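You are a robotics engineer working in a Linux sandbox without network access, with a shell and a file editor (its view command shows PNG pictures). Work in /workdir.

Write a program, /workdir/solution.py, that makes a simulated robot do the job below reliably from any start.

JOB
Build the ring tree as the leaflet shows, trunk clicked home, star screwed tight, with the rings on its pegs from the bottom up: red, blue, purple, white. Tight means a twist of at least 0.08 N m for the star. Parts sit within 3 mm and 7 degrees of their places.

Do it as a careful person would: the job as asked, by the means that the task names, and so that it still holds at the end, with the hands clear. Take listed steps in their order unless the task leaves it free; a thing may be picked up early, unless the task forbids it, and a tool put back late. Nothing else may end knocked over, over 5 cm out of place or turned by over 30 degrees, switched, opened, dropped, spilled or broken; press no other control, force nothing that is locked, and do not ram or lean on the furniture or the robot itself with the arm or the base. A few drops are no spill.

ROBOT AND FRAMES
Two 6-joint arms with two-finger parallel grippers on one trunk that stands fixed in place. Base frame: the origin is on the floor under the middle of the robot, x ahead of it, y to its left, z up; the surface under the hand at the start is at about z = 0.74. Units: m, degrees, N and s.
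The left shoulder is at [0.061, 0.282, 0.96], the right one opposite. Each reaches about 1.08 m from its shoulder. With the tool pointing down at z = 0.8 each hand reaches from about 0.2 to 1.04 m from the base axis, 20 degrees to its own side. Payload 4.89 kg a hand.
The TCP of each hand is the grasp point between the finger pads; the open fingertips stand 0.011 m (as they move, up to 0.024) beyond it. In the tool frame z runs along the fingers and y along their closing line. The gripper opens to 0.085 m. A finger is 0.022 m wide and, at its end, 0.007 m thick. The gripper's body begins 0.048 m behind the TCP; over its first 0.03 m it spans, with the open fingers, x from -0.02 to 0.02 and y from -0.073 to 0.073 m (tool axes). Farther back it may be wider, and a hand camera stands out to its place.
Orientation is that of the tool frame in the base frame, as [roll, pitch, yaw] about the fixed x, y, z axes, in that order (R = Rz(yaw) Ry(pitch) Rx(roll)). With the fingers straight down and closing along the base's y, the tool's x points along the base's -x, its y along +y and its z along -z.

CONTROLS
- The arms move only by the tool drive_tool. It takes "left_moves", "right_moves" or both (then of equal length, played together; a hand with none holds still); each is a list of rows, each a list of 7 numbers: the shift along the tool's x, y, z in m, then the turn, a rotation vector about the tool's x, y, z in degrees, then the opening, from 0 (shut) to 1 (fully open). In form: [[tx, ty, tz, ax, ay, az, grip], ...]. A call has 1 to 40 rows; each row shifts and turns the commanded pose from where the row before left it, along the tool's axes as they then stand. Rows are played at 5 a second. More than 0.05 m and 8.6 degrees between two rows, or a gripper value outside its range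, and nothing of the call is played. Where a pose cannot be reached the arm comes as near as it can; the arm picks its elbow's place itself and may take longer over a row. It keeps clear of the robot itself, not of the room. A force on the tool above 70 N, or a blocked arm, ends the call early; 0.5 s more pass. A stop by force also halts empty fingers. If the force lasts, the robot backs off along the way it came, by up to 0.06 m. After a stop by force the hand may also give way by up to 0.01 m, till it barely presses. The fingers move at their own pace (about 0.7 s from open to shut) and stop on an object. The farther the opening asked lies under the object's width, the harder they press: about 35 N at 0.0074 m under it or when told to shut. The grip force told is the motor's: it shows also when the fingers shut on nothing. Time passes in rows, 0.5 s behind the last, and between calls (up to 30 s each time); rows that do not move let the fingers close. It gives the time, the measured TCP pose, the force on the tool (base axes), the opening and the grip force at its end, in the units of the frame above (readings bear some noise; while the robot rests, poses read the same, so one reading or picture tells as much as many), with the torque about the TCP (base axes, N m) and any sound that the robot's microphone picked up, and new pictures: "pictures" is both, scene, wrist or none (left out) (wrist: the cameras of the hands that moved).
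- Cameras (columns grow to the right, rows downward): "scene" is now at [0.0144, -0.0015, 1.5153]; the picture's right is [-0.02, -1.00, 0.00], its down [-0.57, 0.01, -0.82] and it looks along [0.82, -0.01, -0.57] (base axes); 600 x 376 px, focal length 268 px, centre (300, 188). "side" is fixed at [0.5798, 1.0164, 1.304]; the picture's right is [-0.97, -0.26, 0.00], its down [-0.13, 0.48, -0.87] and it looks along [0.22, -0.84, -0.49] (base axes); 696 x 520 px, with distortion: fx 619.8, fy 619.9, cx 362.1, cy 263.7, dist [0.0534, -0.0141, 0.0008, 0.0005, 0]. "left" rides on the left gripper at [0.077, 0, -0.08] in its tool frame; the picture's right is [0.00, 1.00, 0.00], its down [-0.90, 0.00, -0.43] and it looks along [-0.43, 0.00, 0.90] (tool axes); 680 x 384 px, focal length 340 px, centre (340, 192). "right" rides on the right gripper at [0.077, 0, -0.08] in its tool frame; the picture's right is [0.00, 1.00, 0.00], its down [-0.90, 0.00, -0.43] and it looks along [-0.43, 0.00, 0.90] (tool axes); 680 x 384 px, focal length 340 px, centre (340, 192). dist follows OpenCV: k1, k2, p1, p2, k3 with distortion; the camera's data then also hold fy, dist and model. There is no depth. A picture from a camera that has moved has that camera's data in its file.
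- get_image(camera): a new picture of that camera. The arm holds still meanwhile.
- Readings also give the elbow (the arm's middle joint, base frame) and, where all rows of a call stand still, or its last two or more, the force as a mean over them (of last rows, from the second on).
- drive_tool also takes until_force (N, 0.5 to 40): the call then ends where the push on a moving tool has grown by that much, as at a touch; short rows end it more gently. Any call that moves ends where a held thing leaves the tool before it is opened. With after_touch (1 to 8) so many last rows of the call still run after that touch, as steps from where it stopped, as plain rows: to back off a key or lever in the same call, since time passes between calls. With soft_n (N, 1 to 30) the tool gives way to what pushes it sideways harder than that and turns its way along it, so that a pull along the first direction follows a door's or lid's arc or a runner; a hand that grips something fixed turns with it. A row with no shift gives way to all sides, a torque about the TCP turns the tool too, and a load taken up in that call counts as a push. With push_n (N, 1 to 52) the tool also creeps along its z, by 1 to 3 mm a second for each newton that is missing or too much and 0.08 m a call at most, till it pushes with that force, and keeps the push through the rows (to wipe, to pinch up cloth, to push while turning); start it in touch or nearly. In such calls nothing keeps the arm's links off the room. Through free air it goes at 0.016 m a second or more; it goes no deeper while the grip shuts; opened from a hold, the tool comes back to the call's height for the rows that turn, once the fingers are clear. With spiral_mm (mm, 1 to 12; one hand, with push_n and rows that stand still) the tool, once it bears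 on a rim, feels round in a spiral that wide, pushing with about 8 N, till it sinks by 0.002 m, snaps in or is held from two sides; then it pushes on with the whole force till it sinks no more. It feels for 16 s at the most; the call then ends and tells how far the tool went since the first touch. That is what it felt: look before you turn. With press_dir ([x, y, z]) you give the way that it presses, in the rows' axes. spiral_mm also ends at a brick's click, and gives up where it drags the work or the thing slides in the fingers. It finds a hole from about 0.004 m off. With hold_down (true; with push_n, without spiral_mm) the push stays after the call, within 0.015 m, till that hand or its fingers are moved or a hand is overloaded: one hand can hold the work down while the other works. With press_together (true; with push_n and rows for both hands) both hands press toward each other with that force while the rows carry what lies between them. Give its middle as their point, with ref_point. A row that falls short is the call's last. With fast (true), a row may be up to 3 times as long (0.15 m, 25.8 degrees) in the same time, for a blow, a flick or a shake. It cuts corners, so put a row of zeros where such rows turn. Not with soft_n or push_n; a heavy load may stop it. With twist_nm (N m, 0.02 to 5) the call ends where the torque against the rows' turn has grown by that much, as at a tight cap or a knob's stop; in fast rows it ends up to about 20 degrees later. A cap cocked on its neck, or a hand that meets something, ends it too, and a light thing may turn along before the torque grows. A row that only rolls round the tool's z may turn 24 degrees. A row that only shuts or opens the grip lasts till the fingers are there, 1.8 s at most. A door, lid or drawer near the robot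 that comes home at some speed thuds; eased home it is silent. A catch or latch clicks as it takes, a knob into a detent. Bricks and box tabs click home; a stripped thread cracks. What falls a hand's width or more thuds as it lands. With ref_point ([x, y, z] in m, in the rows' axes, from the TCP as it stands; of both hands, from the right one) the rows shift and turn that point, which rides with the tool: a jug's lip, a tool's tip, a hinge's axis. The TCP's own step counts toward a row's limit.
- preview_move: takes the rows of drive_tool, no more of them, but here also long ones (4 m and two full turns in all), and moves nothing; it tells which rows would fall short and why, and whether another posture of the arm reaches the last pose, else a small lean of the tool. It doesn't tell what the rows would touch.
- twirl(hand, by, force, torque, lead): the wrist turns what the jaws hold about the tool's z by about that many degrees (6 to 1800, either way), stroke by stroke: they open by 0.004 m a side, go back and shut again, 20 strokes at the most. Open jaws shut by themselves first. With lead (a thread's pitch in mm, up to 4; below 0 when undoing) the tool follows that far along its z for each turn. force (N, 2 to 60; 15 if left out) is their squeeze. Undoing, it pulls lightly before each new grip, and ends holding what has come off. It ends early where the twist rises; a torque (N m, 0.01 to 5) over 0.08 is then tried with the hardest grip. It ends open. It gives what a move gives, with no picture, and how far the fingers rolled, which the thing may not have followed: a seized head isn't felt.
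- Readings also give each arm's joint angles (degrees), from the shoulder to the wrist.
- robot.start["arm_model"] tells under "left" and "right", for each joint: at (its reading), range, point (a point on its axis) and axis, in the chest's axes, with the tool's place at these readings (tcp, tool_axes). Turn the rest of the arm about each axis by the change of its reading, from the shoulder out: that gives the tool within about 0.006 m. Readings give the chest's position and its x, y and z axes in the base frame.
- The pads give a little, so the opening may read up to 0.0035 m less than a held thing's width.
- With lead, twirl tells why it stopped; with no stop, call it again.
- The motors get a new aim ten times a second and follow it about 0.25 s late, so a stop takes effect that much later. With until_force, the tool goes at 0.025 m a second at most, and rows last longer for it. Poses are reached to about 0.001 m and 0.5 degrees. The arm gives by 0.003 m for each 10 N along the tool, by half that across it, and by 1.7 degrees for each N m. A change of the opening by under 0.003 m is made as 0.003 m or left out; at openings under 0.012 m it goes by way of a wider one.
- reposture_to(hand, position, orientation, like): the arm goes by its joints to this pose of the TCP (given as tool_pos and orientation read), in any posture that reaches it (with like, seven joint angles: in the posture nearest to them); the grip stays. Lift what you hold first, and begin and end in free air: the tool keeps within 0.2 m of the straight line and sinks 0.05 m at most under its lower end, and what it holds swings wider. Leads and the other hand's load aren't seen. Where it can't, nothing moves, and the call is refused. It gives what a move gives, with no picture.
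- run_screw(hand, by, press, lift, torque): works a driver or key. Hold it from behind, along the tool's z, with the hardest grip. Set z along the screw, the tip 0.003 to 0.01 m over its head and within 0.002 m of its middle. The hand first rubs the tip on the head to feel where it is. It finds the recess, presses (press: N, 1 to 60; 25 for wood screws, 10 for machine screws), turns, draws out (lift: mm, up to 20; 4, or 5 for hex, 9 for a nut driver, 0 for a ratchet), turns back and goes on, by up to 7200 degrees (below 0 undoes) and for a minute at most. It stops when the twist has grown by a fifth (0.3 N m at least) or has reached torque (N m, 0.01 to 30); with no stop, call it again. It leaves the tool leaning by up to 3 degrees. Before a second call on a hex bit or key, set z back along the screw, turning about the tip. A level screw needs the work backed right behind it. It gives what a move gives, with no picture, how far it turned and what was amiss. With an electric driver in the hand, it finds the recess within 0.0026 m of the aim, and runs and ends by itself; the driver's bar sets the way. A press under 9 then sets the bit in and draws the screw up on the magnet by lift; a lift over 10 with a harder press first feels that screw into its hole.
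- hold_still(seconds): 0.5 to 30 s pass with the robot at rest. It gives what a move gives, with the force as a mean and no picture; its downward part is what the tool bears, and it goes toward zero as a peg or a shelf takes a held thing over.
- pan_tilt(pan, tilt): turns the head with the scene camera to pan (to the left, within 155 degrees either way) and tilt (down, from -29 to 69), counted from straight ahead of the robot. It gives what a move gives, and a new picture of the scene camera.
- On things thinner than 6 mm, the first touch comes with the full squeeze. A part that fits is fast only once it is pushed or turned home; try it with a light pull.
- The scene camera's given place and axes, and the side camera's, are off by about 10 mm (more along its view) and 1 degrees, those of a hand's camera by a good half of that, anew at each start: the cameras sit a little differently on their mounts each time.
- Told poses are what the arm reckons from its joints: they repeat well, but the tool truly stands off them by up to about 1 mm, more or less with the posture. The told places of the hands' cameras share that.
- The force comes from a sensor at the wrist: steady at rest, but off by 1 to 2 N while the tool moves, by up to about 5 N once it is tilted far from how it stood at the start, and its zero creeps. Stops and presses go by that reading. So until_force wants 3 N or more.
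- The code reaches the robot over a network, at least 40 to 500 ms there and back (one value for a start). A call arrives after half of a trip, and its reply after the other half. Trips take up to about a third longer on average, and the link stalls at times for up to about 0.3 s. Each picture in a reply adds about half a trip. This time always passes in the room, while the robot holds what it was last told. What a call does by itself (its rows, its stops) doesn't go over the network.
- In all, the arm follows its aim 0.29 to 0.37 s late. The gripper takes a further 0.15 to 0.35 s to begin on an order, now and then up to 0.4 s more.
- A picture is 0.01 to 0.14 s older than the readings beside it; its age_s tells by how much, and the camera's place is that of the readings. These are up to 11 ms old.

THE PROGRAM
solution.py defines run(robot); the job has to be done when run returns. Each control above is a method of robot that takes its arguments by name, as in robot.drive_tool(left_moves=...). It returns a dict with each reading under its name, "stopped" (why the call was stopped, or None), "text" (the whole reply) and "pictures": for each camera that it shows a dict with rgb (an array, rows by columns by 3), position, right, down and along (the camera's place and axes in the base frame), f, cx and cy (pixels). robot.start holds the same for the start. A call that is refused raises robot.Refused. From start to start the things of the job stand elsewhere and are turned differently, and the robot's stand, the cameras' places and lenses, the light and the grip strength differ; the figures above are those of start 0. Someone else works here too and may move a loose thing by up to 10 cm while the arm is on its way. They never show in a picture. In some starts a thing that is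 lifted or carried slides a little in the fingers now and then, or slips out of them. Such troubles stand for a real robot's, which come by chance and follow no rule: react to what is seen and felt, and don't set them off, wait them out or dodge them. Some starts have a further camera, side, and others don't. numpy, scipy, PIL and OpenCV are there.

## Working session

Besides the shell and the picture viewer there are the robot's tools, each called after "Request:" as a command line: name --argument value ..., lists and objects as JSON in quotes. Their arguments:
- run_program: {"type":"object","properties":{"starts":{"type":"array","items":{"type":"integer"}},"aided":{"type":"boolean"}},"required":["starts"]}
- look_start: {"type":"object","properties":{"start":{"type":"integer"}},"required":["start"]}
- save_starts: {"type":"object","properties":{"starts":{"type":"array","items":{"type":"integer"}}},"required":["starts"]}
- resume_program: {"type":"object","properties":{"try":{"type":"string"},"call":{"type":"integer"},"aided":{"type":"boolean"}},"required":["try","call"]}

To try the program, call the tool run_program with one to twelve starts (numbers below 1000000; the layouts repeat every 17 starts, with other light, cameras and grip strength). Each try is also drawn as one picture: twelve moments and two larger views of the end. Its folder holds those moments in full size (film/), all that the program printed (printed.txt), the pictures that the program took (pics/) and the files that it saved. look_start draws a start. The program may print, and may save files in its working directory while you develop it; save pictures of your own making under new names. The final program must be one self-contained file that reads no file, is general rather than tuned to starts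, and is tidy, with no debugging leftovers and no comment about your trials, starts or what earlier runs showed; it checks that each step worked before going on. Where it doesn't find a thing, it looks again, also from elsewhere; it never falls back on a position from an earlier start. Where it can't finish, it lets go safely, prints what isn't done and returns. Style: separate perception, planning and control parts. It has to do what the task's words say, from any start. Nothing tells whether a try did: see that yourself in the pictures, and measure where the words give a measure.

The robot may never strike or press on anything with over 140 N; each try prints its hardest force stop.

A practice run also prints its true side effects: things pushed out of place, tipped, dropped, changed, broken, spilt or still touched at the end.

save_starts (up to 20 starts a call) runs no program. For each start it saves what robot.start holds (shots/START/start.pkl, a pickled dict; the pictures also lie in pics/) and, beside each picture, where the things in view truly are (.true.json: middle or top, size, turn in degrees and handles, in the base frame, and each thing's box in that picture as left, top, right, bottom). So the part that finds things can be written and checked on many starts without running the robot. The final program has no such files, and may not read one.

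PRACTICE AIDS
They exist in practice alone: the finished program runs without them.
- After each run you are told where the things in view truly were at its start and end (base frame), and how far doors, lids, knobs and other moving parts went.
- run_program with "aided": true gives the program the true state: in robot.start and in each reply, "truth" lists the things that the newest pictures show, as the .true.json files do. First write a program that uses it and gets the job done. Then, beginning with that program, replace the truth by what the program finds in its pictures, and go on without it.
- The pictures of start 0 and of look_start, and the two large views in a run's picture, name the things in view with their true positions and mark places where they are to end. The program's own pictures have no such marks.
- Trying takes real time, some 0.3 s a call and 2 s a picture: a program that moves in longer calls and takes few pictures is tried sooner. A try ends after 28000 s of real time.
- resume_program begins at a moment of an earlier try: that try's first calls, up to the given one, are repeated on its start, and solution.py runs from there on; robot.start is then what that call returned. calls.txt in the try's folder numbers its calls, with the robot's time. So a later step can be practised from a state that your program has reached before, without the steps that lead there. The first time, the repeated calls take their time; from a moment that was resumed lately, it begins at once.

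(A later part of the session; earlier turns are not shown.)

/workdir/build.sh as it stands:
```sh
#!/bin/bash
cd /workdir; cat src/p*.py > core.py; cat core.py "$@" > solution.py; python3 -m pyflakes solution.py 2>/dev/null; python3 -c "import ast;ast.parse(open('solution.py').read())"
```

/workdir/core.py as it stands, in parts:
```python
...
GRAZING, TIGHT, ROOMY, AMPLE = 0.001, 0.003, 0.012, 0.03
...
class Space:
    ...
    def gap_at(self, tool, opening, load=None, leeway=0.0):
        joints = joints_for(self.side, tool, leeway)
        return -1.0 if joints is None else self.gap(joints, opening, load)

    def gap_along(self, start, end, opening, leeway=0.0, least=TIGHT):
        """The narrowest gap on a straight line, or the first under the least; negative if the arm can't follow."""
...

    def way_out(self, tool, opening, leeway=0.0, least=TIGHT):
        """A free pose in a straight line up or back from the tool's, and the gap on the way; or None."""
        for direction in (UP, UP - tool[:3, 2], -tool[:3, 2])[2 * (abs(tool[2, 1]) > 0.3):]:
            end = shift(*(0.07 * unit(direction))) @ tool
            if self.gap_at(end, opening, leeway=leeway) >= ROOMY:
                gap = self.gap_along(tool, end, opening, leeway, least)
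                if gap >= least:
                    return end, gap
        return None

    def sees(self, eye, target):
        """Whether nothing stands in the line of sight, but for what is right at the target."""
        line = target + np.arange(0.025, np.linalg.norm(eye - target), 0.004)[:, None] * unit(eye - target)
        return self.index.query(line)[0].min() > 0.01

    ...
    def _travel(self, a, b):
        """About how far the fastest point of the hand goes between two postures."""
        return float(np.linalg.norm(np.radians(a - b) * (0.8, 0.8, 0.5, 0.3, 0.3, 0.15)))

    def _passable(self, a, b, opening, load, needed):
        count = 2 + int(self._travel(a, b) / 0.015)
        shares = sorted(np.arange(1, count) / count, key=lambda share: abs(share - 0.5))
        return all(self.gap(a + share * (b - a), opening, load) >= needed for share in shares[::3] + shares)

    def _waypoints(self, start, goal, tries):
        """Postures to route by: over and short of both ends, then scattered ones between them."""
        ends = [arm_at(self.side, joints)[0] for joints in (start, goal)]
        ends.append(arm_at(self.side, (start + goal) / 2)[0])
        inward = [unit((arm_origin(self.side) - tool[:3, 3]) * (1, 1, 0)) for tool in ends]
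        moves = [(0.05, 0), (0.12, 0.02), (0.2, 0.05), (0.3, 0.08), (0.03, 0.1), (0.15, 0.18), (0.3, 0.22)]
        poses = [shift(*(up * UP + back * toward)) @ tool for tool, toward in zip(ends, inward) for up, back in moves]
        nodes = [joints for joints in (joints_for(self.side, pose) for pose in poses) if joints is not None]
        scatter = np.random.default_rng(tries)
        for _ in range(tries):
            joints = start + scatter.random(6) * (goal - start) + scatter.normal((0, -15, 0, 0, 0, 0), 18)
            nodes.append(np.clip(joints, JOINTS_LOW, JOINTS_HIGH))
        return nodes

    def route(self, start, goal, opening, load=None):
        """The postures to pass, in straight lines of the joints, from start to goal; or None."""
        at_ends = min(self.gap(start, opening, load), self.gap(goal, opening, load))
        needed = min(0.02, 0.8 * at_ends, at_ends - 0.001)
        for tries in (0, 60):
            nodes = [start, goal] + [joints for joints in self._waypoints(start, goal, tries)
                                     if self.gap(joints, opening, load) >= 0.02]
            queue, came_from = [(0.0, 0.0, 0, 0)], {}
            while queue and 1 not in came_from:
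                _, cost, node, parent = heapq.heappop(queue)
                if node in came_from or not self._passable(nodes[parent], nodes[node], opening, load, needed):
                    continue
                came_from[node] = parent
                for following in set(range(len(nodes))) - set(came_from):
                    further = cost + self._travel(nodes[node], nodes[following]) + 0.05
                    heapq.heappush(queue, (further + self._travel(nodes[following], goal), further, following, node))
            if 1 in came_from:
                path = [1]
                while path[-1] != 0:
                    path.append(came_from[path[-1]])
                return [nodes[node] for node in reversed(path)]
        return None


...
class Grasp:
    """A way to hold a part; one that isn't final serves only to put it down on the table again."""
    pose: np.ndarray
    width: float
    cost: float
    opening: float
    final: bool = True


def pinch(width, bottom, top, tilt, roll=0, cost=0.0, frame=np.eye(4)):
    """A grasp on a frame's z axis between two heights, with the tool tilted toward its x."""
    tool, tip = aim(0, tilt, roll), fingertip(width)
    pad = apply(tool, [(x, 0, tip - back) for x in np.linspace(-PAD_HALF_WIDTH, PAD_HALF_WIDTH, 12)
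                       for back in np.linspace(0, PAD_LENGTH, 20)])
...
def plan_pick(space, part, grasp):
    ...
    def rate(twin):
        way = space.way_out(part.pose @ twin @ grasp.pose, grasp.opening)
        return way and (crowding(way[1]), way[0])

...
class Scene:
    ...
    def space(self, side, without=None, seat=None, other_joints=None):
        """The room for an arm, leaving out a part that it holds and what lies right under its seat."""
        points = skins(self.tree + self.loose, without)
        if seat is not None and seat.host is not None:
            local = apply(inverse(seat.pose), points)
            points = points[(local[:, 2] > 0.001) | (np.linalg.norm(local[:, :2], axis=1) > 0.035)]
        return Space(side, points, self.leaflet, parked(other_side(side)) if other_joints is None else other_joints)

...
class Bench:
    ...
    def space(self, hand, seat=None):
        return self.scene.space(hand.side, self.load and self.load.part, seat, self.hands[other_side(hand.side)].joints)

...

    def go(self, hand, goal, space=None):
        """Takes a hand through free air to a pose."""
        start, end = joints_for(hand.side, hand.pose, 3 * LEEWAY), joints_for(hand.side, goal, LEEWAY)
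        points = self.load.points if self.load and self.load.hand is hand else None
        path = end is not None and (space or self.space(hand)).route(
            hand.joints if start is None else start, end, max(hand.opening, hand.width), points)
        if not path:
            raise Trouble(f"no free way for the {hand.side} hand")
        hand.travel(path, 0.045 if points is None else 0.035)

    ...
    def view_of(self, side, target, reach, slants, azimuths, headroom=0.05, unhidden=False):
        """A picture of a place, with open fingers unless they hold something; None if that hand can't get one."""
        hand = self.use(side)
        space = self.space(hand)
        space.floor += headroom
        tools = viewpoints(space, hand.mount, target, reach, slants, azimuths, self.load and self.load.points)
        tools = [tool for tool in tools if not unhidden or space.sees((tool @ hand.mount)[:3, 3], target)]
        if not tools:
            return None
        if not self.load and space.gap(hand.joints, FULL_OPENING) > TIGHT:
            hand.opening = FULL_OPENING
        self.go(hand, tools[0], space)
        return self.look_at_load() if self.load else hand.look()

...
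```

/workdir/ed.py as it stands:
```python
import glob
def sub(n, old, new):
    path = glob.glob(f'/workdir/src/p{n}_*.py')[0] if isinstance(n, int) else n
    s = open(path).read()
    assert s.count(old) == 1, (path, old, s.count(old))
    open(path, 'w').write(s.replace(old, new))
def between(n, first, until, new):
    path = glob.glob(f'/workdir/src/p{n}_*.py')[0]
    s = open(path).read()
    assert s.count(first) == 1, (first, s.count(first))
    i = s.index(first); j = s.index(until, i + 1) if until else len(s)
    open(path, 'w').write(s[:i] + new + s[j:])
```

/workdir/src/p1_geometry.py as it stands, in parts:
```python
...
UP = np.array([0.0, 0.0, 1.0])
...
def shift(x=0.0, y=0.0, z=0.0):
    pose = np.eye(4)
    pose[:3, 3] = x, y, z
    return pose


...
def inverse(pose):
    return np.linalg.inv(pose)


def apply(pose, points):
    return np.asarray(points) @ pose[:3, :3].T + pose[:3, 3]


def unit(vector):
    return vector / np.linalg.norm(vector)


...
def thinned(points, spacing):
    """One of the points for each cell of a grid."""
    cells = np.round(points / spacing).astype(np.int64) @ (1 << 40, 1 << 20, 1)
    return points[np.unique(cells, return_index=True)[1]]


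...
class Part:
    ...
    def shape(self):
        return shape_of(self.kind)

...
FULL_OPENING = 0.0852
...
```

```bash
cd /workdir; cat t9.py; sed -n 1,370p src/p2_perception.py
```

```text
from t5 import *
def scene(k):
    parts=[Part(a,b,colour=c) for a,b,c in pickle.load(open(f'v/layout{k}.pkl','rb'))]
    for p in parts: p.pose[2,3]=(on_table(0,0)@lying(p.kind))[2,3]
    return Scene([p for p in parts if p.kind=='base'],[p for p in parts if p.kind!='base'],pickle.load(open(f'v/leaflet{k}.pkl','rb')),ConvexHull(np.concatenate([p.skin[:,:2] for p in parts])))
def desc(pl): return f"{pl.part.kind[:5]}:{pl.side[0]}{round(180-lean(pl.grasp.pose))}/{pl.cost:.1f}"+('' if pl.seat.host else '>%s'%pl.seat.pose[:2,3].round(2))
if __name__=='__main__':
  for k in map(int,sys.argv[1:]):
    P=scene(k); t=time.time(); line=[]; base=P.tree[0]
    site=P.site(); print(k,base.middle[:2].round(3),site is not None and site[:2,3].round(3),'t',round(time.time()-t))
    if site is None: continue
    for _ in range(5):
        pl=P.timely_move(site)
        if not pl: break
        line.append('PRE '+desc(pl)); pl.part.pose=pl.seat.pose
    if distance(site,base.pose)>.001:
        pl=P.direct(base,Seat('base',site)); line.append(desc(pl) if pl else 'NOBASE')
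    base.pose=site
    line.append('t%d'%(time.time()-t))
    for step in STEPS:
        for _ in range(3):
            pl=P.plan(step)
            if not pl: line.append(f'NONE({step})'); break
            line.append(desc(pl) if pl.cost>1.4 or not pl.seat.host or pl.part.kind in ('star','trunk') else '.')
            if pl.seat.host: break
            pl.part.pose=pl.seat.pose
        P=P.after(step,pl.part if pl else P.parts_for(step)[0])
    print('  ',round(time.time()-t),' '.join(line),flush=True)


# ======================================================================================
# 2. Perception
# ======================================================================================

FREE = 1.0
FIXED = 1e-5
LEVEL = np.eye(3)[:2]
GOOD_SCORE = 0.42


def resting(kind, pose):
    """How far the fit of a part on the table may stray: along x, y, z (m) and about x, y, z (rad)."""
    return np.array([FREE, FREE, 0.0004, FIXED, FIXED, FIXED if kind in WHEELS and abs(pose[2, 2]) > 0.9 else FREE])


def ramp(value, low, high):
    return np.clip((value - low) / (high - low), 0, 1)


def sample(image, pixels):
    """Bilinear samples of an image at an array of (column, row) pixels."""
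    flat = pixels.reshape(len(pixels), -1, 2).astype(np.float32)
    values = cv2.remap(image, flat, None, cv2.INTER_LINEAR, borderMode=cv2.BORDER_REPLICATE)
    return values.reshape(pixels.shape[:-1] + image.shape[2:])


class View:
    """A picture of a hand's camera, with the tool's pose and opening at that time."""

    carried = ()

    def __init__(self, picture, opening, mount):
        axes = Rotation.from_matrix(np.c_[picture["right"], picture["down"], picture["along"]]).as_matrix()
        self.tool = make_pose(picture["position"], axes) @ inverse(NOMINAL_MOUNT)
        self.mount = mount
        self.opening = round(opening, 3)
        self.rgb = np.asarray(picture["rgb"])
        self.focal = picture["f"]
        self.centre = np.array([picture["cx"], picture["cy"]]) - 0.5
        self.size = np.array(self.rgb.shape[1::-1])

    @property
    def camera(self):
        return self.tool @ self.mount

    @property
    def riders(self):
        """The hand and what it carries, each as (shape, pose)."""
        return [(hand_shape(self.opening), self.tool), *self.carried]

    def project(self, points):
        local = apply(inverse(self.camera), points)
        return local[..., :2] / np.maximum(local[..., 2:], 1e-3) * self.focal + self.centre

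    def rays(self, pixels):
        return np.c_[(pixels - self.centre) / self.focal, np.ones(len(pixels))]

    def on_plane(self, pixels, height):
        """Where the rays through the pixels meet a level plane."""
        camera = self.camera
        rays = self.rays(np.atleast_2d(pixels)) @ camera[:3, :3].T
        return camera[:3, 3] + rays * ((height - camera[2, 3]) / np.minimum(rays[:, 2:], -1e-3))

    def contains(self, pixels, margin=3):
        return np.all((pixels > margin) & (pixels < self.size - 1 - margin), axis=-1)

    def shows(self, point):
        """Whether a point lies in the picture, near enough to make out a part there."""
        return bool(self.contains(self.project(point))) and np.linalg.norm(point - self.camera[:3, 3]) < 0.65

    @cached_property
    def smooth(self):
        return cv2.GaussianBlur(self.rgb.astype(np.float32), (0, 0), 0.7)

    @cached_property
    def tint(self):
        """Log red/green, log blue/green and brightness, each relative to the white table."""
        logs = np.log(self.smooth + 6)
        chroma = logs[..., [0, 2]] - logs[..., 1:2]
        light = self.smooth.mean(axis=2)
        pale = np.abs(chroma).max(axis=2) < 0.3
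        white = pale & (light >= np.percentile(light[pale], 60)) if pale.any() else ~pale
        return np.dstack([chroma - np.median(chroma[white], axis=0), light / np.median(light[white])])

    @cached_property
    def likeness(self):
        """For each paint, how much each pixel looks like it (0 to 1)."""
        red, blue, light = np.moveaxis(self.tint, 2, 0)
        warm = ramp(red, -0.1, 0.05) * ramp(red + 0.5 * blue, 0.65, 0.4)
        maps = {"green": ramp(-red, 0.11, 0.3) * ramp(blue, 0.2, 0.0),
                "red": ramp(red + 0.5 * blue, 0.45, 0.8),
                "brown": ramp(light, 0.68, 0.48) * ramp(red, 0.9, 0.6) * ramp(red, -0.2, -0.05),
                "wood": warm * ramp(red - blue, 0.2, 0.5),
                "gold": warm * ramp(-blue, 0.15, 0.55),
                "dark": ramp(light, 0.65, 0.4) * ramp(np.abs(red) + np.abs(blue), 0.6, 0.35)}
        return {name: values.astype(np.float32) for name, values in maps.items()}

    def trace(self, pixels, things):
        """Depth, paint and index of the nearest of the (shape, pose) things at each pixel."""
        rays = self.rays(pixels).astype(np.float32)
        low, high = rays[:, :2].min(axis=0), rays[:, :2].max(axis=0)
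        depth, paint, index = np.full(len(rays), np.inf), np.full(len(rays), "", "U8"), np.full(len(rays), -1)
        to_camera = inverse(self.camera)
        for number, (shape, pose) in enumerate(things):
            corners = apply(to_camera @ pose, shape.triangles)
            flat = corners[..., :2] / np.maximum(corners[..., 2:], 1e-3)
            normals = np.cross(corners[:, 1] - corners[:, 0], corners[:, 2] - corners[:, 0])
            offsets = np.sum(normals * corners[:, 0], axis=1)
            keep = np.flatnonzero((offsets < 0) & np.all((flat.max(axis=1) > low) & (flat.min(axis=1) < high), axis=1))
            if not len(keep):
                continue
            inside = np.ones((len(rays), len(keep)), bool)
            for k in range(3):
                inside &= rays @ np.cross(corners[keep, k - 1], corners[keep, k]).T.astype(np.float32) <= 0
            ray, face = np.nonzero(inside)
            face = keep[face]
            reach = offsets[face] / np.minimum(np.sum(rays[ray] * normals[face], axis=1), -1e-15)
            order = [k for k in np.argsort(-reach) if reach[k] < depth[ray[k]]]
            depth[ray[order]], paint[ray[order]], index[ray[order]] = reach[order], shape.paints[face[order]], number
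        return depth, paint, index


class Outline:
    """The edges that some rigidly joined pieces should show in a view, and the paints beside them."""

    GAP = 2.0

    def __init__(self, view, pieces, pose, others=(), with_hand=True, most=350):
        self.view, self.pose = view, pose
        eye = apply(inverse(pose), view.camera[:3, 3])
        points, tangents, contours = [], [], []
        for shape, place in pieces:
            sight = apply(inverse(place), eye) - shape.points
            a, b = np.sum(sight * shape.normal_a, axis=1) > 0, np.sum(sight * shape.normal_b, axis=1) > 0
            shown = (a ^ b) | (a & b & shape.creases)
            points.append(apply(place, shape.points[shown]))
            tangents.append(shape.tangents[shown] @ place[:3, :3].T)
            contours.append((a ^ b)[shown])
        points, tangents, contours = map(np.concatenate, (points, tangents, contours))
        total = len(points)
        keep = np.flatnonzero(view.contains(view.project(apply(pose, points)), 5))
        in_frame = len(keep) / total
        keep = keep[np.linspace(0, len(keep) - 1, min(len(keep), most)).astype(int)]
        self.points, self.contours, self.share = points[keep], contours[keep], 0.0
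        self.pixels = view.project(apply(pose, self.points))
        along = view.project(apply(pose, self.points + 1e-4 * tangents[keep])) - self.pixels
        self.normals = along[:, ::-1] * (-1, 1) / np.maximum(np.linalg.norm(along, axis=1, keepdims=True), 1e-9)
        self.paints = np.full((2, len(keep)), "", "U8")
        if len(keep):
            things = [(shape, pose @ place) for shape, place in pieces] + list(others)
            self._drop_hidden(pose, things + view.riders * with_hand, len(pieces))
            self.share *= in_frame

    def _drop_hidden(self, pose, things, own):
        probes = np.concatenate([self.pixels + step * self.normals for step in (self.GAP, -self.GAP, 0.3, -0.3)])
        depth, paint, index = (values.reshape(4, -1) for values in self.view.trace(probes, things))
        nearer = depth < apply(inverse(self.view.camera) @ pose, self.points)[:, 2] - 0.002
        covered = (nearer[:2] & (index[:2] >= own)).any(axis=0)
        shown = ~covered & ~(nearer[2] & nearer[3])
        self.share = 1 - covered.mean()
        self.paints = paint[:2]
        self.keep(shown)

    def keep(self, chosen):
        self.points, self.pixels, self.normals, self.contours = (
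            values[chosen] for values in (self.points, self.pixels, self.normals, self.contours))
        self.paints = self.paints[:, chosen]

    def scores(self, shifts=np.zeros((1, 3)), gap=GAP):
        """How well the paints change across the edges as they should, for each shift of the edges' points."""
        total, count = np.zeros(shifts.shape[-2]), 0
        pixels = self.view.project(apply(self.pose, self.points)[:, None] + shifts)
        for name, likeness in self.view.likeness.items():
            sides = (self.paints[0] == name).astype(int) - (self.paints[1] == name)
            if sides.any():
                at, step = pixels[sides != 0], (gap * sides[:, None] * self.normals)[sides != 0][:, None]
                total += np.sum(sample(likeness, at + step) - sample(likeness, at - step), axis=0)
                count += np.count_nonzero(sides)
        return total / max(count, 15)

    def best_shift(self, radius, axes=LEVEL):
        """The best shift within the radius along two axes, and its score."""
        best, step = np.zeros(3), min(0.003, max(0.0004, radius / 12))
        for reach, spacing in ((radius, step), (step, step / 4)):
            steps = np.arange(-round(reach / spacing), round(reach / spacing) + 1) * spacing
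            shifts = best + np.stack(np.meshgrid(steps, steps), axis=-1).reshape(-1, 2) @ axes
            scores = self.scores(shifts)
            chosen = np.argmax(scores - 0.03 * np.linalg.norm(shifts, axis=1) / radius)
            best = shifts[chosen]
        return best, float(scores[chosen])

    def _agreement(self, lines):
        """For places along each edge's normal, whether the paints change there the way they should."""
        agreement = np.where(self.paints[0] == self.paints[1], 0.5, 1.0)[:, None] * np.ones(lines.shape[1])
        for name, likeness in self.view.likeness.items():
            sides = (self.paints[0] == name).astype(int) - (self.paints[1] == name)
            if sides.any():
                at, gap = lines[sides != 0], (1.2 * sides[:, None] * self.normals)[sides != 0][:, None]
                agreement[sides != 0] *= 0.05 + ramp(sample(likeness, at + gap) - sample(likeness, at - gap), -0.1, 0.3)
        return agreement

    def match(self, pose, reach):
        """Seeks the sharpest change of colour across each edge: (points, normals, pixels, weights)."""
        view = self.view
        pixels = view.project(apply(pose, self.points))
        if not len(pixels):
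            return self.points, self.normals, pixels, np.zeros(0)
        offsets = np.arange(-reach - 1, reach + 1.01, 0.25)
        lines = pixels[:, None] + offsets[:, None] * self.normals[:, None]
        along = self.normals[:, None, ::-1] * (-1, 1)
        colours = sum(sample(view.smooth, lines + k * along) for k in (-1, 0, 1)) / 3
        change = np.linalg.norm(colours[:, 6:] - colours[:, :-6], axis=2)
        offsets = offsets[3:-3]
        peaks = (change[:, 1:-1] >= change[:, :-2]) & (change[:, 1:-1] > change[:, 2:])
        nearness = np.exp(-0.5 * (offsets[1:-1] / (0.8 * reach)) ** 2)
        agreement = self._agreement(lines[:, 4:-4])
        merit = peaks * change[:, 1:-1] * nearness * agreement
        rows, best = np.arange(len(pixels)), merit.argmax(axis=1) + 1
        before, peak, after = (change[rows, best + k] for k in (-1, 0, 1))
        found = offsets[best] + 0.125 * (before - after) / np.minimum(before - 2 * peak + after, -1e-6)
        weights = peaks.any(axis=1) * ramp(peak, 5, 25) * agreement[rows, best - 1] * np.where(self.contours, 1, 0.3)
        good = weights > 0
        return self.points[good], self.normals[good], (pixels + found[:, None] * self.normals)[good], weights[good]

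    def snugness(self):
        """The share of the edges that lie right on a change of colour."""
        points, _, pixels, weights = self.match(self.pose, 2)
        misses = np.linalg.norm(self.view.project(apply(self.pose, points)) - pixels, axis=1)
        return weights @ np.exp(-0.5 * (misses / 0.8) ** 2) / max(10, np.where(self.contours, 1, 0.3).sum())


@dataclass
class Fit:
    pose: np.ndarray
    score: float
    share: float
    edges: int = 0
    snug: float = 0.0

    @property
    def good(self):
        return self.score >= GOOD_SCORE

    @property
    def merit(self):
        return self.score + self.snug


def alone(kind):
    return [(shape_of(kind), np.eye(4))]


def as_things(parts):
    return [(part.shape, part.pose) for part in parts]


def centre_of(pieces):
    shape, place = pieces[0]
    return apply(place, (shape.low + shape.high) / 2)


def refine(views, pieces, pose, slack, others=(), axes=np.eye(4), reaches=(3, 2, 1.5), prior=None):
    """Moves the pieces until their edges lie on those in the views.

    slack holds the pose near the prior (by default the given pose), along and about the given axes.
    """
    prior = pose if prior is None else prior
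    pivot = make_pose(apply(prior, centre_of(pieces)), axes[:3, :3])
    local = inverse(pivot) @ prior
    start = inverse(pivot) @ pose @ inverse(local)
    step = np.r_[start[:3, 3], Rotation.from_matrix(start[:3, :3]).as_rotvec()]
    for stage, reach in enumerate(reaches):
        if stage in (0, len(reaches) - 1):
            outlines = [Outline(view, pieces, pose, others) for view in views]
        matches = [outline.match(pose, reach) for outline in outlines]
        weights = np.concatenate([match[3] * 60 / max(60, len(match[3])) for match in matches])

        def misses(values):
            moved = pivot @ twist(values) @ local
            return np.concatenate([np.sum((view.project(apply(moved, points)) - pixels) * normals, axis=1)
                                   for view, (points, normals, pixels, _) in zip(views, matches)])

        slopes = np.stack([(misses(step + 1e-5 * axis) - misses(step)) / 1e-5 for axis in np.eye(6)], axis=1)
        stiffness = 0.7 ** 2 / np.minimum(slack, [0.03] * 3 + [0.5] * 3) ** 2
        for _ in range(4):
            errors = misses(step)
            trust = weights / (1 + (errors / (0.35 * reach)) ** 2)
            step -= np.linalg.solve(slopes.T @ (slopes * trust[:, None]) + np.diag(stiffness),
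                                    slopes.T @ (trust * errors) + stiffness * step)
        pose = pivot @ twist(step) @ local
    return judge(views, pieces, pose, others)


def judge(views, pieces, pose, others=()):
    """How well the views bear out that the pieces are at this pose."""
    outlines = [Outline(view, pieces, pose, others) for view in views]
    counts = [len(outline.points) + 1e-6 for outline in outlines]
    score, snug = np.average([(outline.scores()[0], outline.snugness()) for outline in outlines], 0, counts)
    return Fit(pose, score, max(outline.share for outline in outlines), int(max(counts)), snug)


def search(view, pieces, pose, radius, turns=(0,), others=(), axes=LEVEL):
    """The best pose within a radius along two axes, turned about the third by one of the turns."""
    middle, best = apply(pose, centre_of(pieces)), None
    for degrees in sorted(turns, key=abs):
        turned = twist(np.r_[middle, np.cross(*axes) * math.radians(degrees)]) @ shift(*-middle) @ pose
        outline = Outline(view, pieces, turned, others, most=200)
        offset, score = outline.best_shift(radius, axes)
        if best is None or score > best.score + 0.01:
            best = Fit(shift(*offset) @ turned, score, outline.share)
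    return best


def locate(view, kind, pose, radius, yaws=(0,), others=()):
    """Finds a part that rests on the table near the given pose."""
    rough = search(view, alone(kind), pose, radius, yaws, others)
    if rough.score < 0.5 * GOOD_SCORE:
        return rough
    return refine([view], alone(kind), rough.pose, resting(kind, pose), others)


def likelier(expected, *rivals):
    """The expected fit, unless a rival is clearly better."""
    rival = max(rivals, key=lambda fit: fit.snug, default=expected)
    return rival if rival.snug > expected.snug + 0.2 and rival.good else expected


def follow_load(view, kind, pose, others=()):
    """Finds a held part near where it should be; it can slide and turn only between the pads.

    One picture tells its distance poorly, so that is kept unless the part has clearly slid.
    """
    pieces, slack = alone(kind), np.array([0.004, 0.0003, 0.004, 0.003, 0.03, 0.003])
    sight = apply(inverse(view.tool) @ pose, centre_of(pieces)) - view.mount[:3, 3]
    facing = view.tool @ turn("y", math.degrees(math.atan2(sight[0], sight[2])))
    rough = search(view, pieces, pose, 0.012, (0, -4, 4, -9, 9, -15, 15), others, view.tool[:3, [0, 2]].T)
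    kept = refine([view], pieces, pose, np.array([0.0002, 0.0001, FIXED, 0.001, 0.002, 0.001]), others, facing)
    slid = [refine([view], pieces, start, slack, others, view.tool, (6, 4, 3, 2, 1.5)) for start in (pose, rough.pose)]
    before, *after = (view.project(apply(fit.pose, shape_of(kind).skin)) for fit in (kept, *slid))
    return likelier(kept, *[fit for fit, pixels in zip(slid, after)
                            if np.abs(pixels - before)[view.contains(before)].max(initial=0) > 2.5])


def follow_tree(views, tree, others=(), radius=0.015, turns=(0, -3, 3)):
    """Finds the tree within a radius of where it last stood, going by the last view first; gives its base's pose."""
    base = tree[0].pose
    pieces = [(part.shape, inverse(base) @ part.pose) for part in tree]
    slack = np.array([0.0005, 0.0005, 0.0003, FIXED, FIXED, 0.005])
    near = search(views[-1], pieces, base, 0.003, (0,), others, views[-1].camera[:3, :2].T)
    far = search(views[-1], pieces, base, radius, turns, others)
    return likelier(refine(views, pieces, near.pose, slack, others, prior=base),
                    refine(views, pieces, far.pose, 6 * slack, others))


def find_tree(views, tree):
    """Finds the tree in the two views that face it best, even if it was moved some way."""
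    middle = tree[0].middle
    views = sorted(views, key=lambda view: unit(middle - view.camera[:3, 3]) @ view.camera[:3, 2])[-2:]
    fit = follow_tree(views, tree)
    return fit if fit.good else follow_tree(views, tree, (), 0.15, range(-42, 43, 6))


def follow_bough(views, bough, others=()):
    """Fits a bough on the tree, within the play that it has on the trunk."""
    return refine(views, alone(bough.kind), bough.pose, np.array([0.0006, 0.0006, 0.0004, 0.002, 0.002, 0.02]), others)


def presence(view, kind, pose, others=()):
```

```bash
cd /workdir; grep -n "class Shape" -A62 src/p1_geometry.py; grep -n "def thinned" -A8 src/p1_geometry.py; grep -n "class Part" -A45 src/p1_geometry.py; grep -n "thinned(" src/*.py
```

```text
108:class Shape:
109-    """A surface made of lofts: triangles for what it hides, edge samples for its outline."""
110-
111-    def __init__(self, *lofts):
112-        triangles, paints, edges, skin = [], [], [], []
113-        for rings, band_paints in lofts:
114-            rings = np.array(rings)
115-            following = np.roll(rings, -1, axis=1)
116-            normals = np.cross(following[1:] - rings[:-1], rings[1:] - following[:-1])
117-            normals /= np.linalg.norm(normals, axis=2, keepdims=True)
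118-            closed = np.allclose(rings[0], rings[-1])
119-            for i, j in np.ndindex(normals.shape[:2]):
120-                a, b, c, d = rings[i, j], following[i, j], following[i + 1, j], rings[i + 1, j]
121-                for triangle in ((a, b, c), (a, c, d)):
122-                    if np.linalg.norm(np.cross(triangle[1] - a, triangle[2] - a)) > 1e-10:
123-                        triangles.append(triangle)
124-                        paints.append(band_paints[i])
125-                for near, far in zip(self._across(a, d, b, c), self._across(b, c, a, d)):
126-                    skin += list(self._across(near, far, near, far))
127-                edges += [(p, d - a, normals[i, j - 1], normals[i, j], False) for p in self._along(a, d)]
128-                if i > 0 or closed:
129-                    seam = band_paints[i - 1] != band_paints[i]
130-                    edges += [(p, b - a, normals[i - 1, j], normals[i, j], seam) for p in self._along(a, b)]
131-        self.triangles, self.paints = np.array(triangles), np.array(paints)
132-        self.points, tangents, self.normal_a, self.normal_b, seams = map(np.array, zip(*edges))
133-        self.tangents = tangents / np.linalg.norm(tangents, axis=1, keepdims=True)
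134-        self.creases = seams | (np.sum(self.normal_a * self.normal_b, axis=1) < 0.5)
135-        skin = np.array(skin)
136-        self.skin = thinned(skin, 0.004)
137-        self.low, self.high = skin.min(axis=0), skin.max(axis=0)
138-
139-    @staticmethod
140-    def _along(a, b):
141-        length = np.linalg.norm(b - a)
142-        count = max(1, round(length / 0.003)) if length > 0.0012 else 0
143-        return [a + (b - a) * (k + 0.5) / count for k in range(count)]
144-
145-    @staticmethod
146-    def _across(a, b, c, d):
147-        """Points from a to b, as many as the longer of the edges ab and cd needs."""
148-        return np.linspace(a, b, 1 + math.ceil(max(np.linalg.norm(b - a), np.linalg.norm(d - c)) / 0.005))
149-
150-
151-def circle(sides):
152-    angles = np.arange(sides) * 2 * math.pi / sides
153-    return np.c_[np.cos(angles), np.sin(angles)]
154-
155-
156-SQUARE = np.array([(1.0, -1.0), (1.0, 1.0), (-1.0, 1.0), (-1.0, -1.0)])
157-
158-
159-def loft(section, profile, paint, pose=np.eye(4)):
160-    """Scales a section to each (size, height) of the profile; paint is one name, or one for each band."""
161-    rings = [apply(pose, np.c_[section * size, np.full(len(section), height)]) for size, height in profile]
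162-    return rings, [paint] * (len(profile) - 1) if isinstance(paint, str) else paint
163-
164-
165-def cuboid(low, high, paint):
166-    middle, half = (np.array(high) + low) / 2, (np.array(high) - low) / 2
167-    profile = [(0, -half[2]), (1, -half[2]), (1, half[2]), (0, half[2])]
168-    return loft(SQUARE * half[:2], profile, paint, shift(*middle))
169-
170-
102:def thinned(points, spacing):
103-    """One of the points for each cell of a grid."""
104-    cells = np.round(points / spacing).astype(np.int64) @ (1 << 40, 1 << 20, 1)
105-    return points[np.unique(cells, return_index=True)[1]]
106-
107-
108-class Shape:
109-    """A surface made of lofts: triangles for what it hides, edge samples for its outline."""
110-
264:class Part:
265-    kind: str
266-    pose: np.ndarray
267-    score: float = 0.0
268-    colour_votes: np.ndarray = field(default_factory=lambda: np.zeros(len(RING_COLOURS)))
269-    colour: str = ""
270-
271-    @property
272-    def name(self):
273-        return f"{self.colour} {self.kind}".strip()
274-
275-    @property
276-    def colour_unsure(self):
277-        votes = self.colour_votes
278-        return bool(self.colour) and votes[RING_COLOURS.index(self.colour)] < max(4, 0.7 * votes.sum())
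279-
280-    @property
281-    def shape(self):
282-        return shape_of(self.kind)
283-
284-    @property
285-    def middle(self):
286-        return apply(self.pose, (self.shape.low + self.shape.high) / 2)
287-
288-    @property
289-    def skin(self):
290-        return apply(self.pose, self.shape.skin)
291-
292-
293-def skins(parts, without=None):
294-    """The points on the surfaces of some parts."""
295-    return np.concatenate([np.zeros((0, 3))] + [part.skin for part in parts if part is not without])
296-
297-
298-# The hand, in the tool frame.
299-FULL_OPENING = 0.0852
300-PAD_HALF_WIDTH, PAD_THICKNESS, PAD_LENGTH = 0.011, 0.007, 0.0375
301-NOMINAL_MOUNT = shift(0.0767, 0, -0.08) @ turn("y", -25.5) @ turn("z", 90)
302-
303-
304-def fingertip(opening):
305-    """How far the fingertips stand beyond the TCP; they swing on links 0.0571 long."""
306-    return 0.0245 - 0.0571 + math.sqrt(0.0571 ** 2 - (opening / 2 - 0.006) ** 2)
307-
308-
309-def finger_boxes(opening):
src/p1_geometry.py:102:def thinned(points, spacing):
src/p1_geometry.py:136:        self.skin = thinned(skin, 0.004)
src/p3_planning.py:119:        self.coarse = thinned(self.points, 0.012)
src/p4_grasps.py:353:            footprint = thinned(apply(turn("z", yaw) @ rest, part.shape.skin) * (1, 1, 0), 0.015)[:, :2]
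src/p4_grasps.py:407:        outline, edges, options = thinned(part.skin, 0.005), self.area.equations, []
src/p6_bench.py:33:        return apply(inverse(self.grasp.pose), thinned(self.part.shape.skin, 0.006))
```

```bash
cd /workdir; cp -r src src_028; python3 - <<'E'
from ed import *
sub(1, """        self.skin = thinned(skin, 0.004)
""", """        self.skin = thinned(skin, 0.004)
        self.sparse_skin = thinned(self.skin, 0.006)
""")
between(3, "    def way_out(", "    def sees(", '''    def _draws_clear(self, load, start, end):
        """Whether a load comes no nearer to what it lay beside, and is clear of everything from half way on."""
        gaps = [self.index.query(apply(between(start, end, share), load), distance_upper_bound=ROOMY)[0].min() - 0.002
                for share in np.linspace(0, 1, 11)]
        return min(gaps[:5]) > min(gaps[0] - 0.002, TIGHT) and min(gaps[5:]) > TIGHT

    def way_out(self, tool, opening, leeway=0.0, least=TIGHT, load=None):
        """A free pose in a straight line up or back from the tool's, and the hand's gap on the way; or None."""
        for direction in (UP, UP - tool[:3, 2], -tool[:3, 2])[2 * (abs(tool[2, 1]) > 0.3):]:
            end = shift(*(0.07 * unit(direction))) @ tool
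            if self.gap_at(end, opening, load, leeway) >= ROOMY and (load is None or self._draws_clear(load, tool, end)):
                gap = self.gap_along(tool, end, opening, leeway, least)
                if gap >= least:
                    return end, gap
        return None

''')
between(3, "    def _passable(", "    def _waypoints(", '''    def _passable(self, a, b, opening, load, needed):
        length, gone = self._travel(a, b), 0.004
        while gone < length:
            joints = a + gone / length * (b - a)
            gap = self.gap(joints, opening, load)
            if gap < needed(joints):
                return False
            gone += max(0.004, gap / 2)
        return True

''')
sub(3, '''from start to goal; or None."""
        at_ends = min(self.gap(start, opening, load), self.gap(goal, opening, load))
        needed = min(0.02, 0.8 * at_ends, at_ends - 0.001)
''', '''from start to goal; or None.

        The gap may be narrow only near an end at which it is so, and has to widen from there.
        """
        ends = [(joints, max(0.0, self.gap(joints, opening, load))) for joints in (start, goal)]

        def needed(joints):
            return min(0.02, *(0.8 * gap + 0.06 * self._travel(end, joints) for end, gap in ends))

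''')
sub(4, '''    final: bool = True

''', '''    final: bool = True

    def load(self, part):
        """Points on a part that is held this way, in the tool frame."""
        return apply(inverse(self.pose), part.shape.sparse_skin)

''')
sub(4, "way = space.way_out(part.pose @ twin @ grasp.pose, grasp.opening)\n", "way = space.way_out(part.pose @ twin @ grasp.pose, grasp.opening, load=grasp.load(part))\n")
sub(6, "        return apply(inverse(self.grasp.pose), thinned(self.part.shape.skin, 0.006))", "        return self.grasp.load(self.part)")
sub(6, "def go(self, hand, goal, space=None):", "def go(self, hand, goal):")
sub(6, "(space or self.space(hand)).route(", "self.space(hand).route(")
sub(6, '''        if not self.load and space.gap(hand.joints, FULL_OPENING) > TIGHT:
            hand.opening = FULL_OPENING
        self.go(hand, tools[0], space)
''', '''        if not self.load and self.space(hand).gap(hand.joints, FULL_OPENING) > ROOMY:
            hand.opening = FULL_OPENING
        self.go(hand, tools[0])
''')
E
./build.sh dev_log.py; python3 t31.py 2>&1 | awk '{print}' | grep -v "^0\.[1-9]" | head -40; ls v/layout*.pkl | wc -l
```

```text
[[-0.002 -0.966  0.259  0.688]
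 [-0.641 -0.198 -0.741  0.015]
 [ 0.767 -0.167 -0.619  0.782]
 [ 0.     0.     0.     1.   ]] [0.774 0.24  0.74 ]
(array([[-0.002, -0.966,  0.259,  0.688],
       [-0.641, -0.198, -0.741,  0.015],
       [ 0.767, -0.167, -0.619,  0.838],
       [ 0.   ,  0.   ,  0.   ,  1.   ]]), 0.00521761301036032)
[array([  8.993,  43.949, 103.187, 178.125,  46.228, 118.655]), array([  6.873,  18.38 , 106.452, 154.03 ,  45.165, 116.093]), array([-17.547,   1.761, 111.103, 117.395,  91.05 ,  13.012])]
0.0 [0.688 0.015 0.838] [0.132, 0.107, 0.061, 0.06] hand 0.060 False gap 0.030
1.0 [0.646 0.043 1.038] [0.2, 0.2, 0.186, 0.149] hand 0.134 False gap 0.030
0.0 [0.646 0.043 1.038] [0.2, 0.2, 0.186, 0.149] hand 0.134 False gap 0.030
1.0 [0.569 0.445 0.999] [0.2, 0.2, 0.2, 0.2] hand 0.197 False gap 0.030
---- 38
34 [0.702 0.159 0.914] [ 19.585  31.389  92.123 135.687 115.268  62.935]
35 [0.746 0.003 0.838] [ 22.277  45.596  76.957 137.34   91.893   7.24 ]
36 [0.746 0.005 0.769] [ 22.136  51.166  78.337 144.299  91.855   7.122]
37 [0.575 0.446 0.978] [-17.316   4.096 111.898 120.128  91.356  11.848]
38 [0.74  0.497 0.952] [-19.649  22.879  96.671 134.793  84.681 -19.463]
4
0.0 [0.702 0.159 0.914] [0.146, 0.149, 0.153, 0.058] hand 0.014 False gap 0.014
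1.0 [0.639 0.127 0.904] [0.194, 0.197, 0.182, 0.101] hand 0.030 False gap 0.030
0.0 [0.639 0.127 0.904] [0.194, 0.197, 0.182, 0.101] hand 0.030 False gap 0.030
1.0 [0.746 0.003 0.888] [0.082, 0.081, 0.158, 0.122] hand 0.091 False gap 0.030
0.0 [0.746 0.003 0.888] [0.082, 0.081, 0.158, 0.122] hand 0.091 False gap 0.030
1.0 [0.746 0.003 0.838] [0.046, 0.044, 0.132, 0.117] hand 0.077 False gap 0.030
4
0.0 [0.746 0.003 0.838] [0.046, 0.044, 0.132, 0.117] hand 0.077 False gap 0.030
1.0 [0.703 0.029 1.038] [0.2, 0.2, 0.2, 0.189] hand 0.111 False gap 0.030
0.0 [0.703 0.029 1.038] [0.2, 0.2, 0.2, 0.189] hand 0.111 False gap 0.030
1.0 [0.693 0.269 1.052] [0.2, 0.2, 0.2, 0.172] hand 0.072 False gap 0.030
0.0 [0.693 0.269 1.052] [0.2, 0.2, 0.2, 0.172] hand 0.072 False gap 0.030
1.0 [0.575 0.446 0.978] [0.2, 0.2, 0.2, 0.2] hand 0.200 False gap 0.030
11
```

```bash
cd /workdir; (OMP_NUM_THREADS=1 python3 t9.py 0 1 2 3 4 5 6 7 8 > /tmp/a.txt 2>&1 &  OMP_NUM_THREADS=1 python3 t9.py 9 10 11 12 13 14 15 16 > /tmp/b.txt 2>&1; wait); cat /tmp/a.txt /tmp/b.txt | cut -c1-420
```

```text
0 [0.78  0.179] [0.78  0.179] t 4
   28 PRE star:l144/5.6>[ 0.79 -0.16] t12 trunk:r45/0.6 . . . . . long :l0/2.5>[0.74 0.47] . . ring:l28/1.4 . . . . . . . . . . star:r61/2.7>[ 0.71 -0.13] star:l0/0.1
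1 [0.765 0.246] [0.765 0.246] t 4
   17 t6 trunk:l45/0.7 . longe:l15/1.7 . . . . . . . . . . . . . . . . star:r61/2.8>[ 0.71 -0.01] star:l0/0.1
2 [0.876 0.195] [0.824 0.213] t 4
   26 base:l0/0.1>[0.82 0.21] t5 trunk:l45/0.4 . . . . . . . . . . . . . . . . . . star:r99/5.1>[ 0.72 -0.04] star:r61/3.1>[ 0.7  -0.01] star:l0/0.3
3 [0.849 0.237] [0.849 0.237] t 5
   15 t5 trunk:l45/0.4 . . . . . . . . . . . . . . . . . . star:r61/3.5>[0.7  0.01] star:l0/0.7
4 [0.723 0.181] [0.723 0.181] t 5
   20 t7 trunk:r45/1.1 . . . . . . . . . . . . . . . . . . star:r61/2.6>[ 0.7 -0.1] star:l0/0.1
5 [0.762 0.246] [0.762 0.246] t 4
   19 t5 trunk:l45/0.5 . . . . . long :l15/2.0 . ring:l42/1.5 . . . . . . . . . . star:r61/2.8>[ 0.7  -0.08] star:l0/0.1
Traceback (most recent call last):
  File "/workdir/t9.py", line 9, in <module>
    P=scene(k); t=time.time(); line=[]; base=P.tree[0]
  File "/workdir/t9.py", line 3, in scene
    parts=[Part(a,b,colour=c) for a,b,c in pickle.load(open(f'v/layout{k}.pkl','rb'))]
                                                       ~~~~^^^^^^^^^^^^^^^^^^^^^^^^^
FileNotFoundError: [Errno 2] No such file or directory: 'v/layout6.pkl'
9 [0.658 0.219] [0.658 0.219] t 5
   25 t7 trunk:r45/0.7 . longe:l40/4.7 . . . . . . . . . . . . . . . . star:l99/4.4>[ 0.74 -0.1 ] star:r61/2.7>[ 0.71 -0.09] star:l0/0.1
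Traceback (most recent call last):
  File "/workdir/t9.py", line 9, in <module>
    P=scene(k); t=time.time(); line=[]; base=P.tree[0]
  File "/workdir/t9.py", line 3, in scene
    parts=[Part(a,b,colour=c) for a,b,c in pickle.load(open(f'v/layout{k}.pkl','rb'))]
                                                       ~~~~^^^^^^^^^^^^^^^^^^^^^^^^^
FileNotFoundError: [Errno 2] No such file or directory: 'v/layout10.pkl'
```

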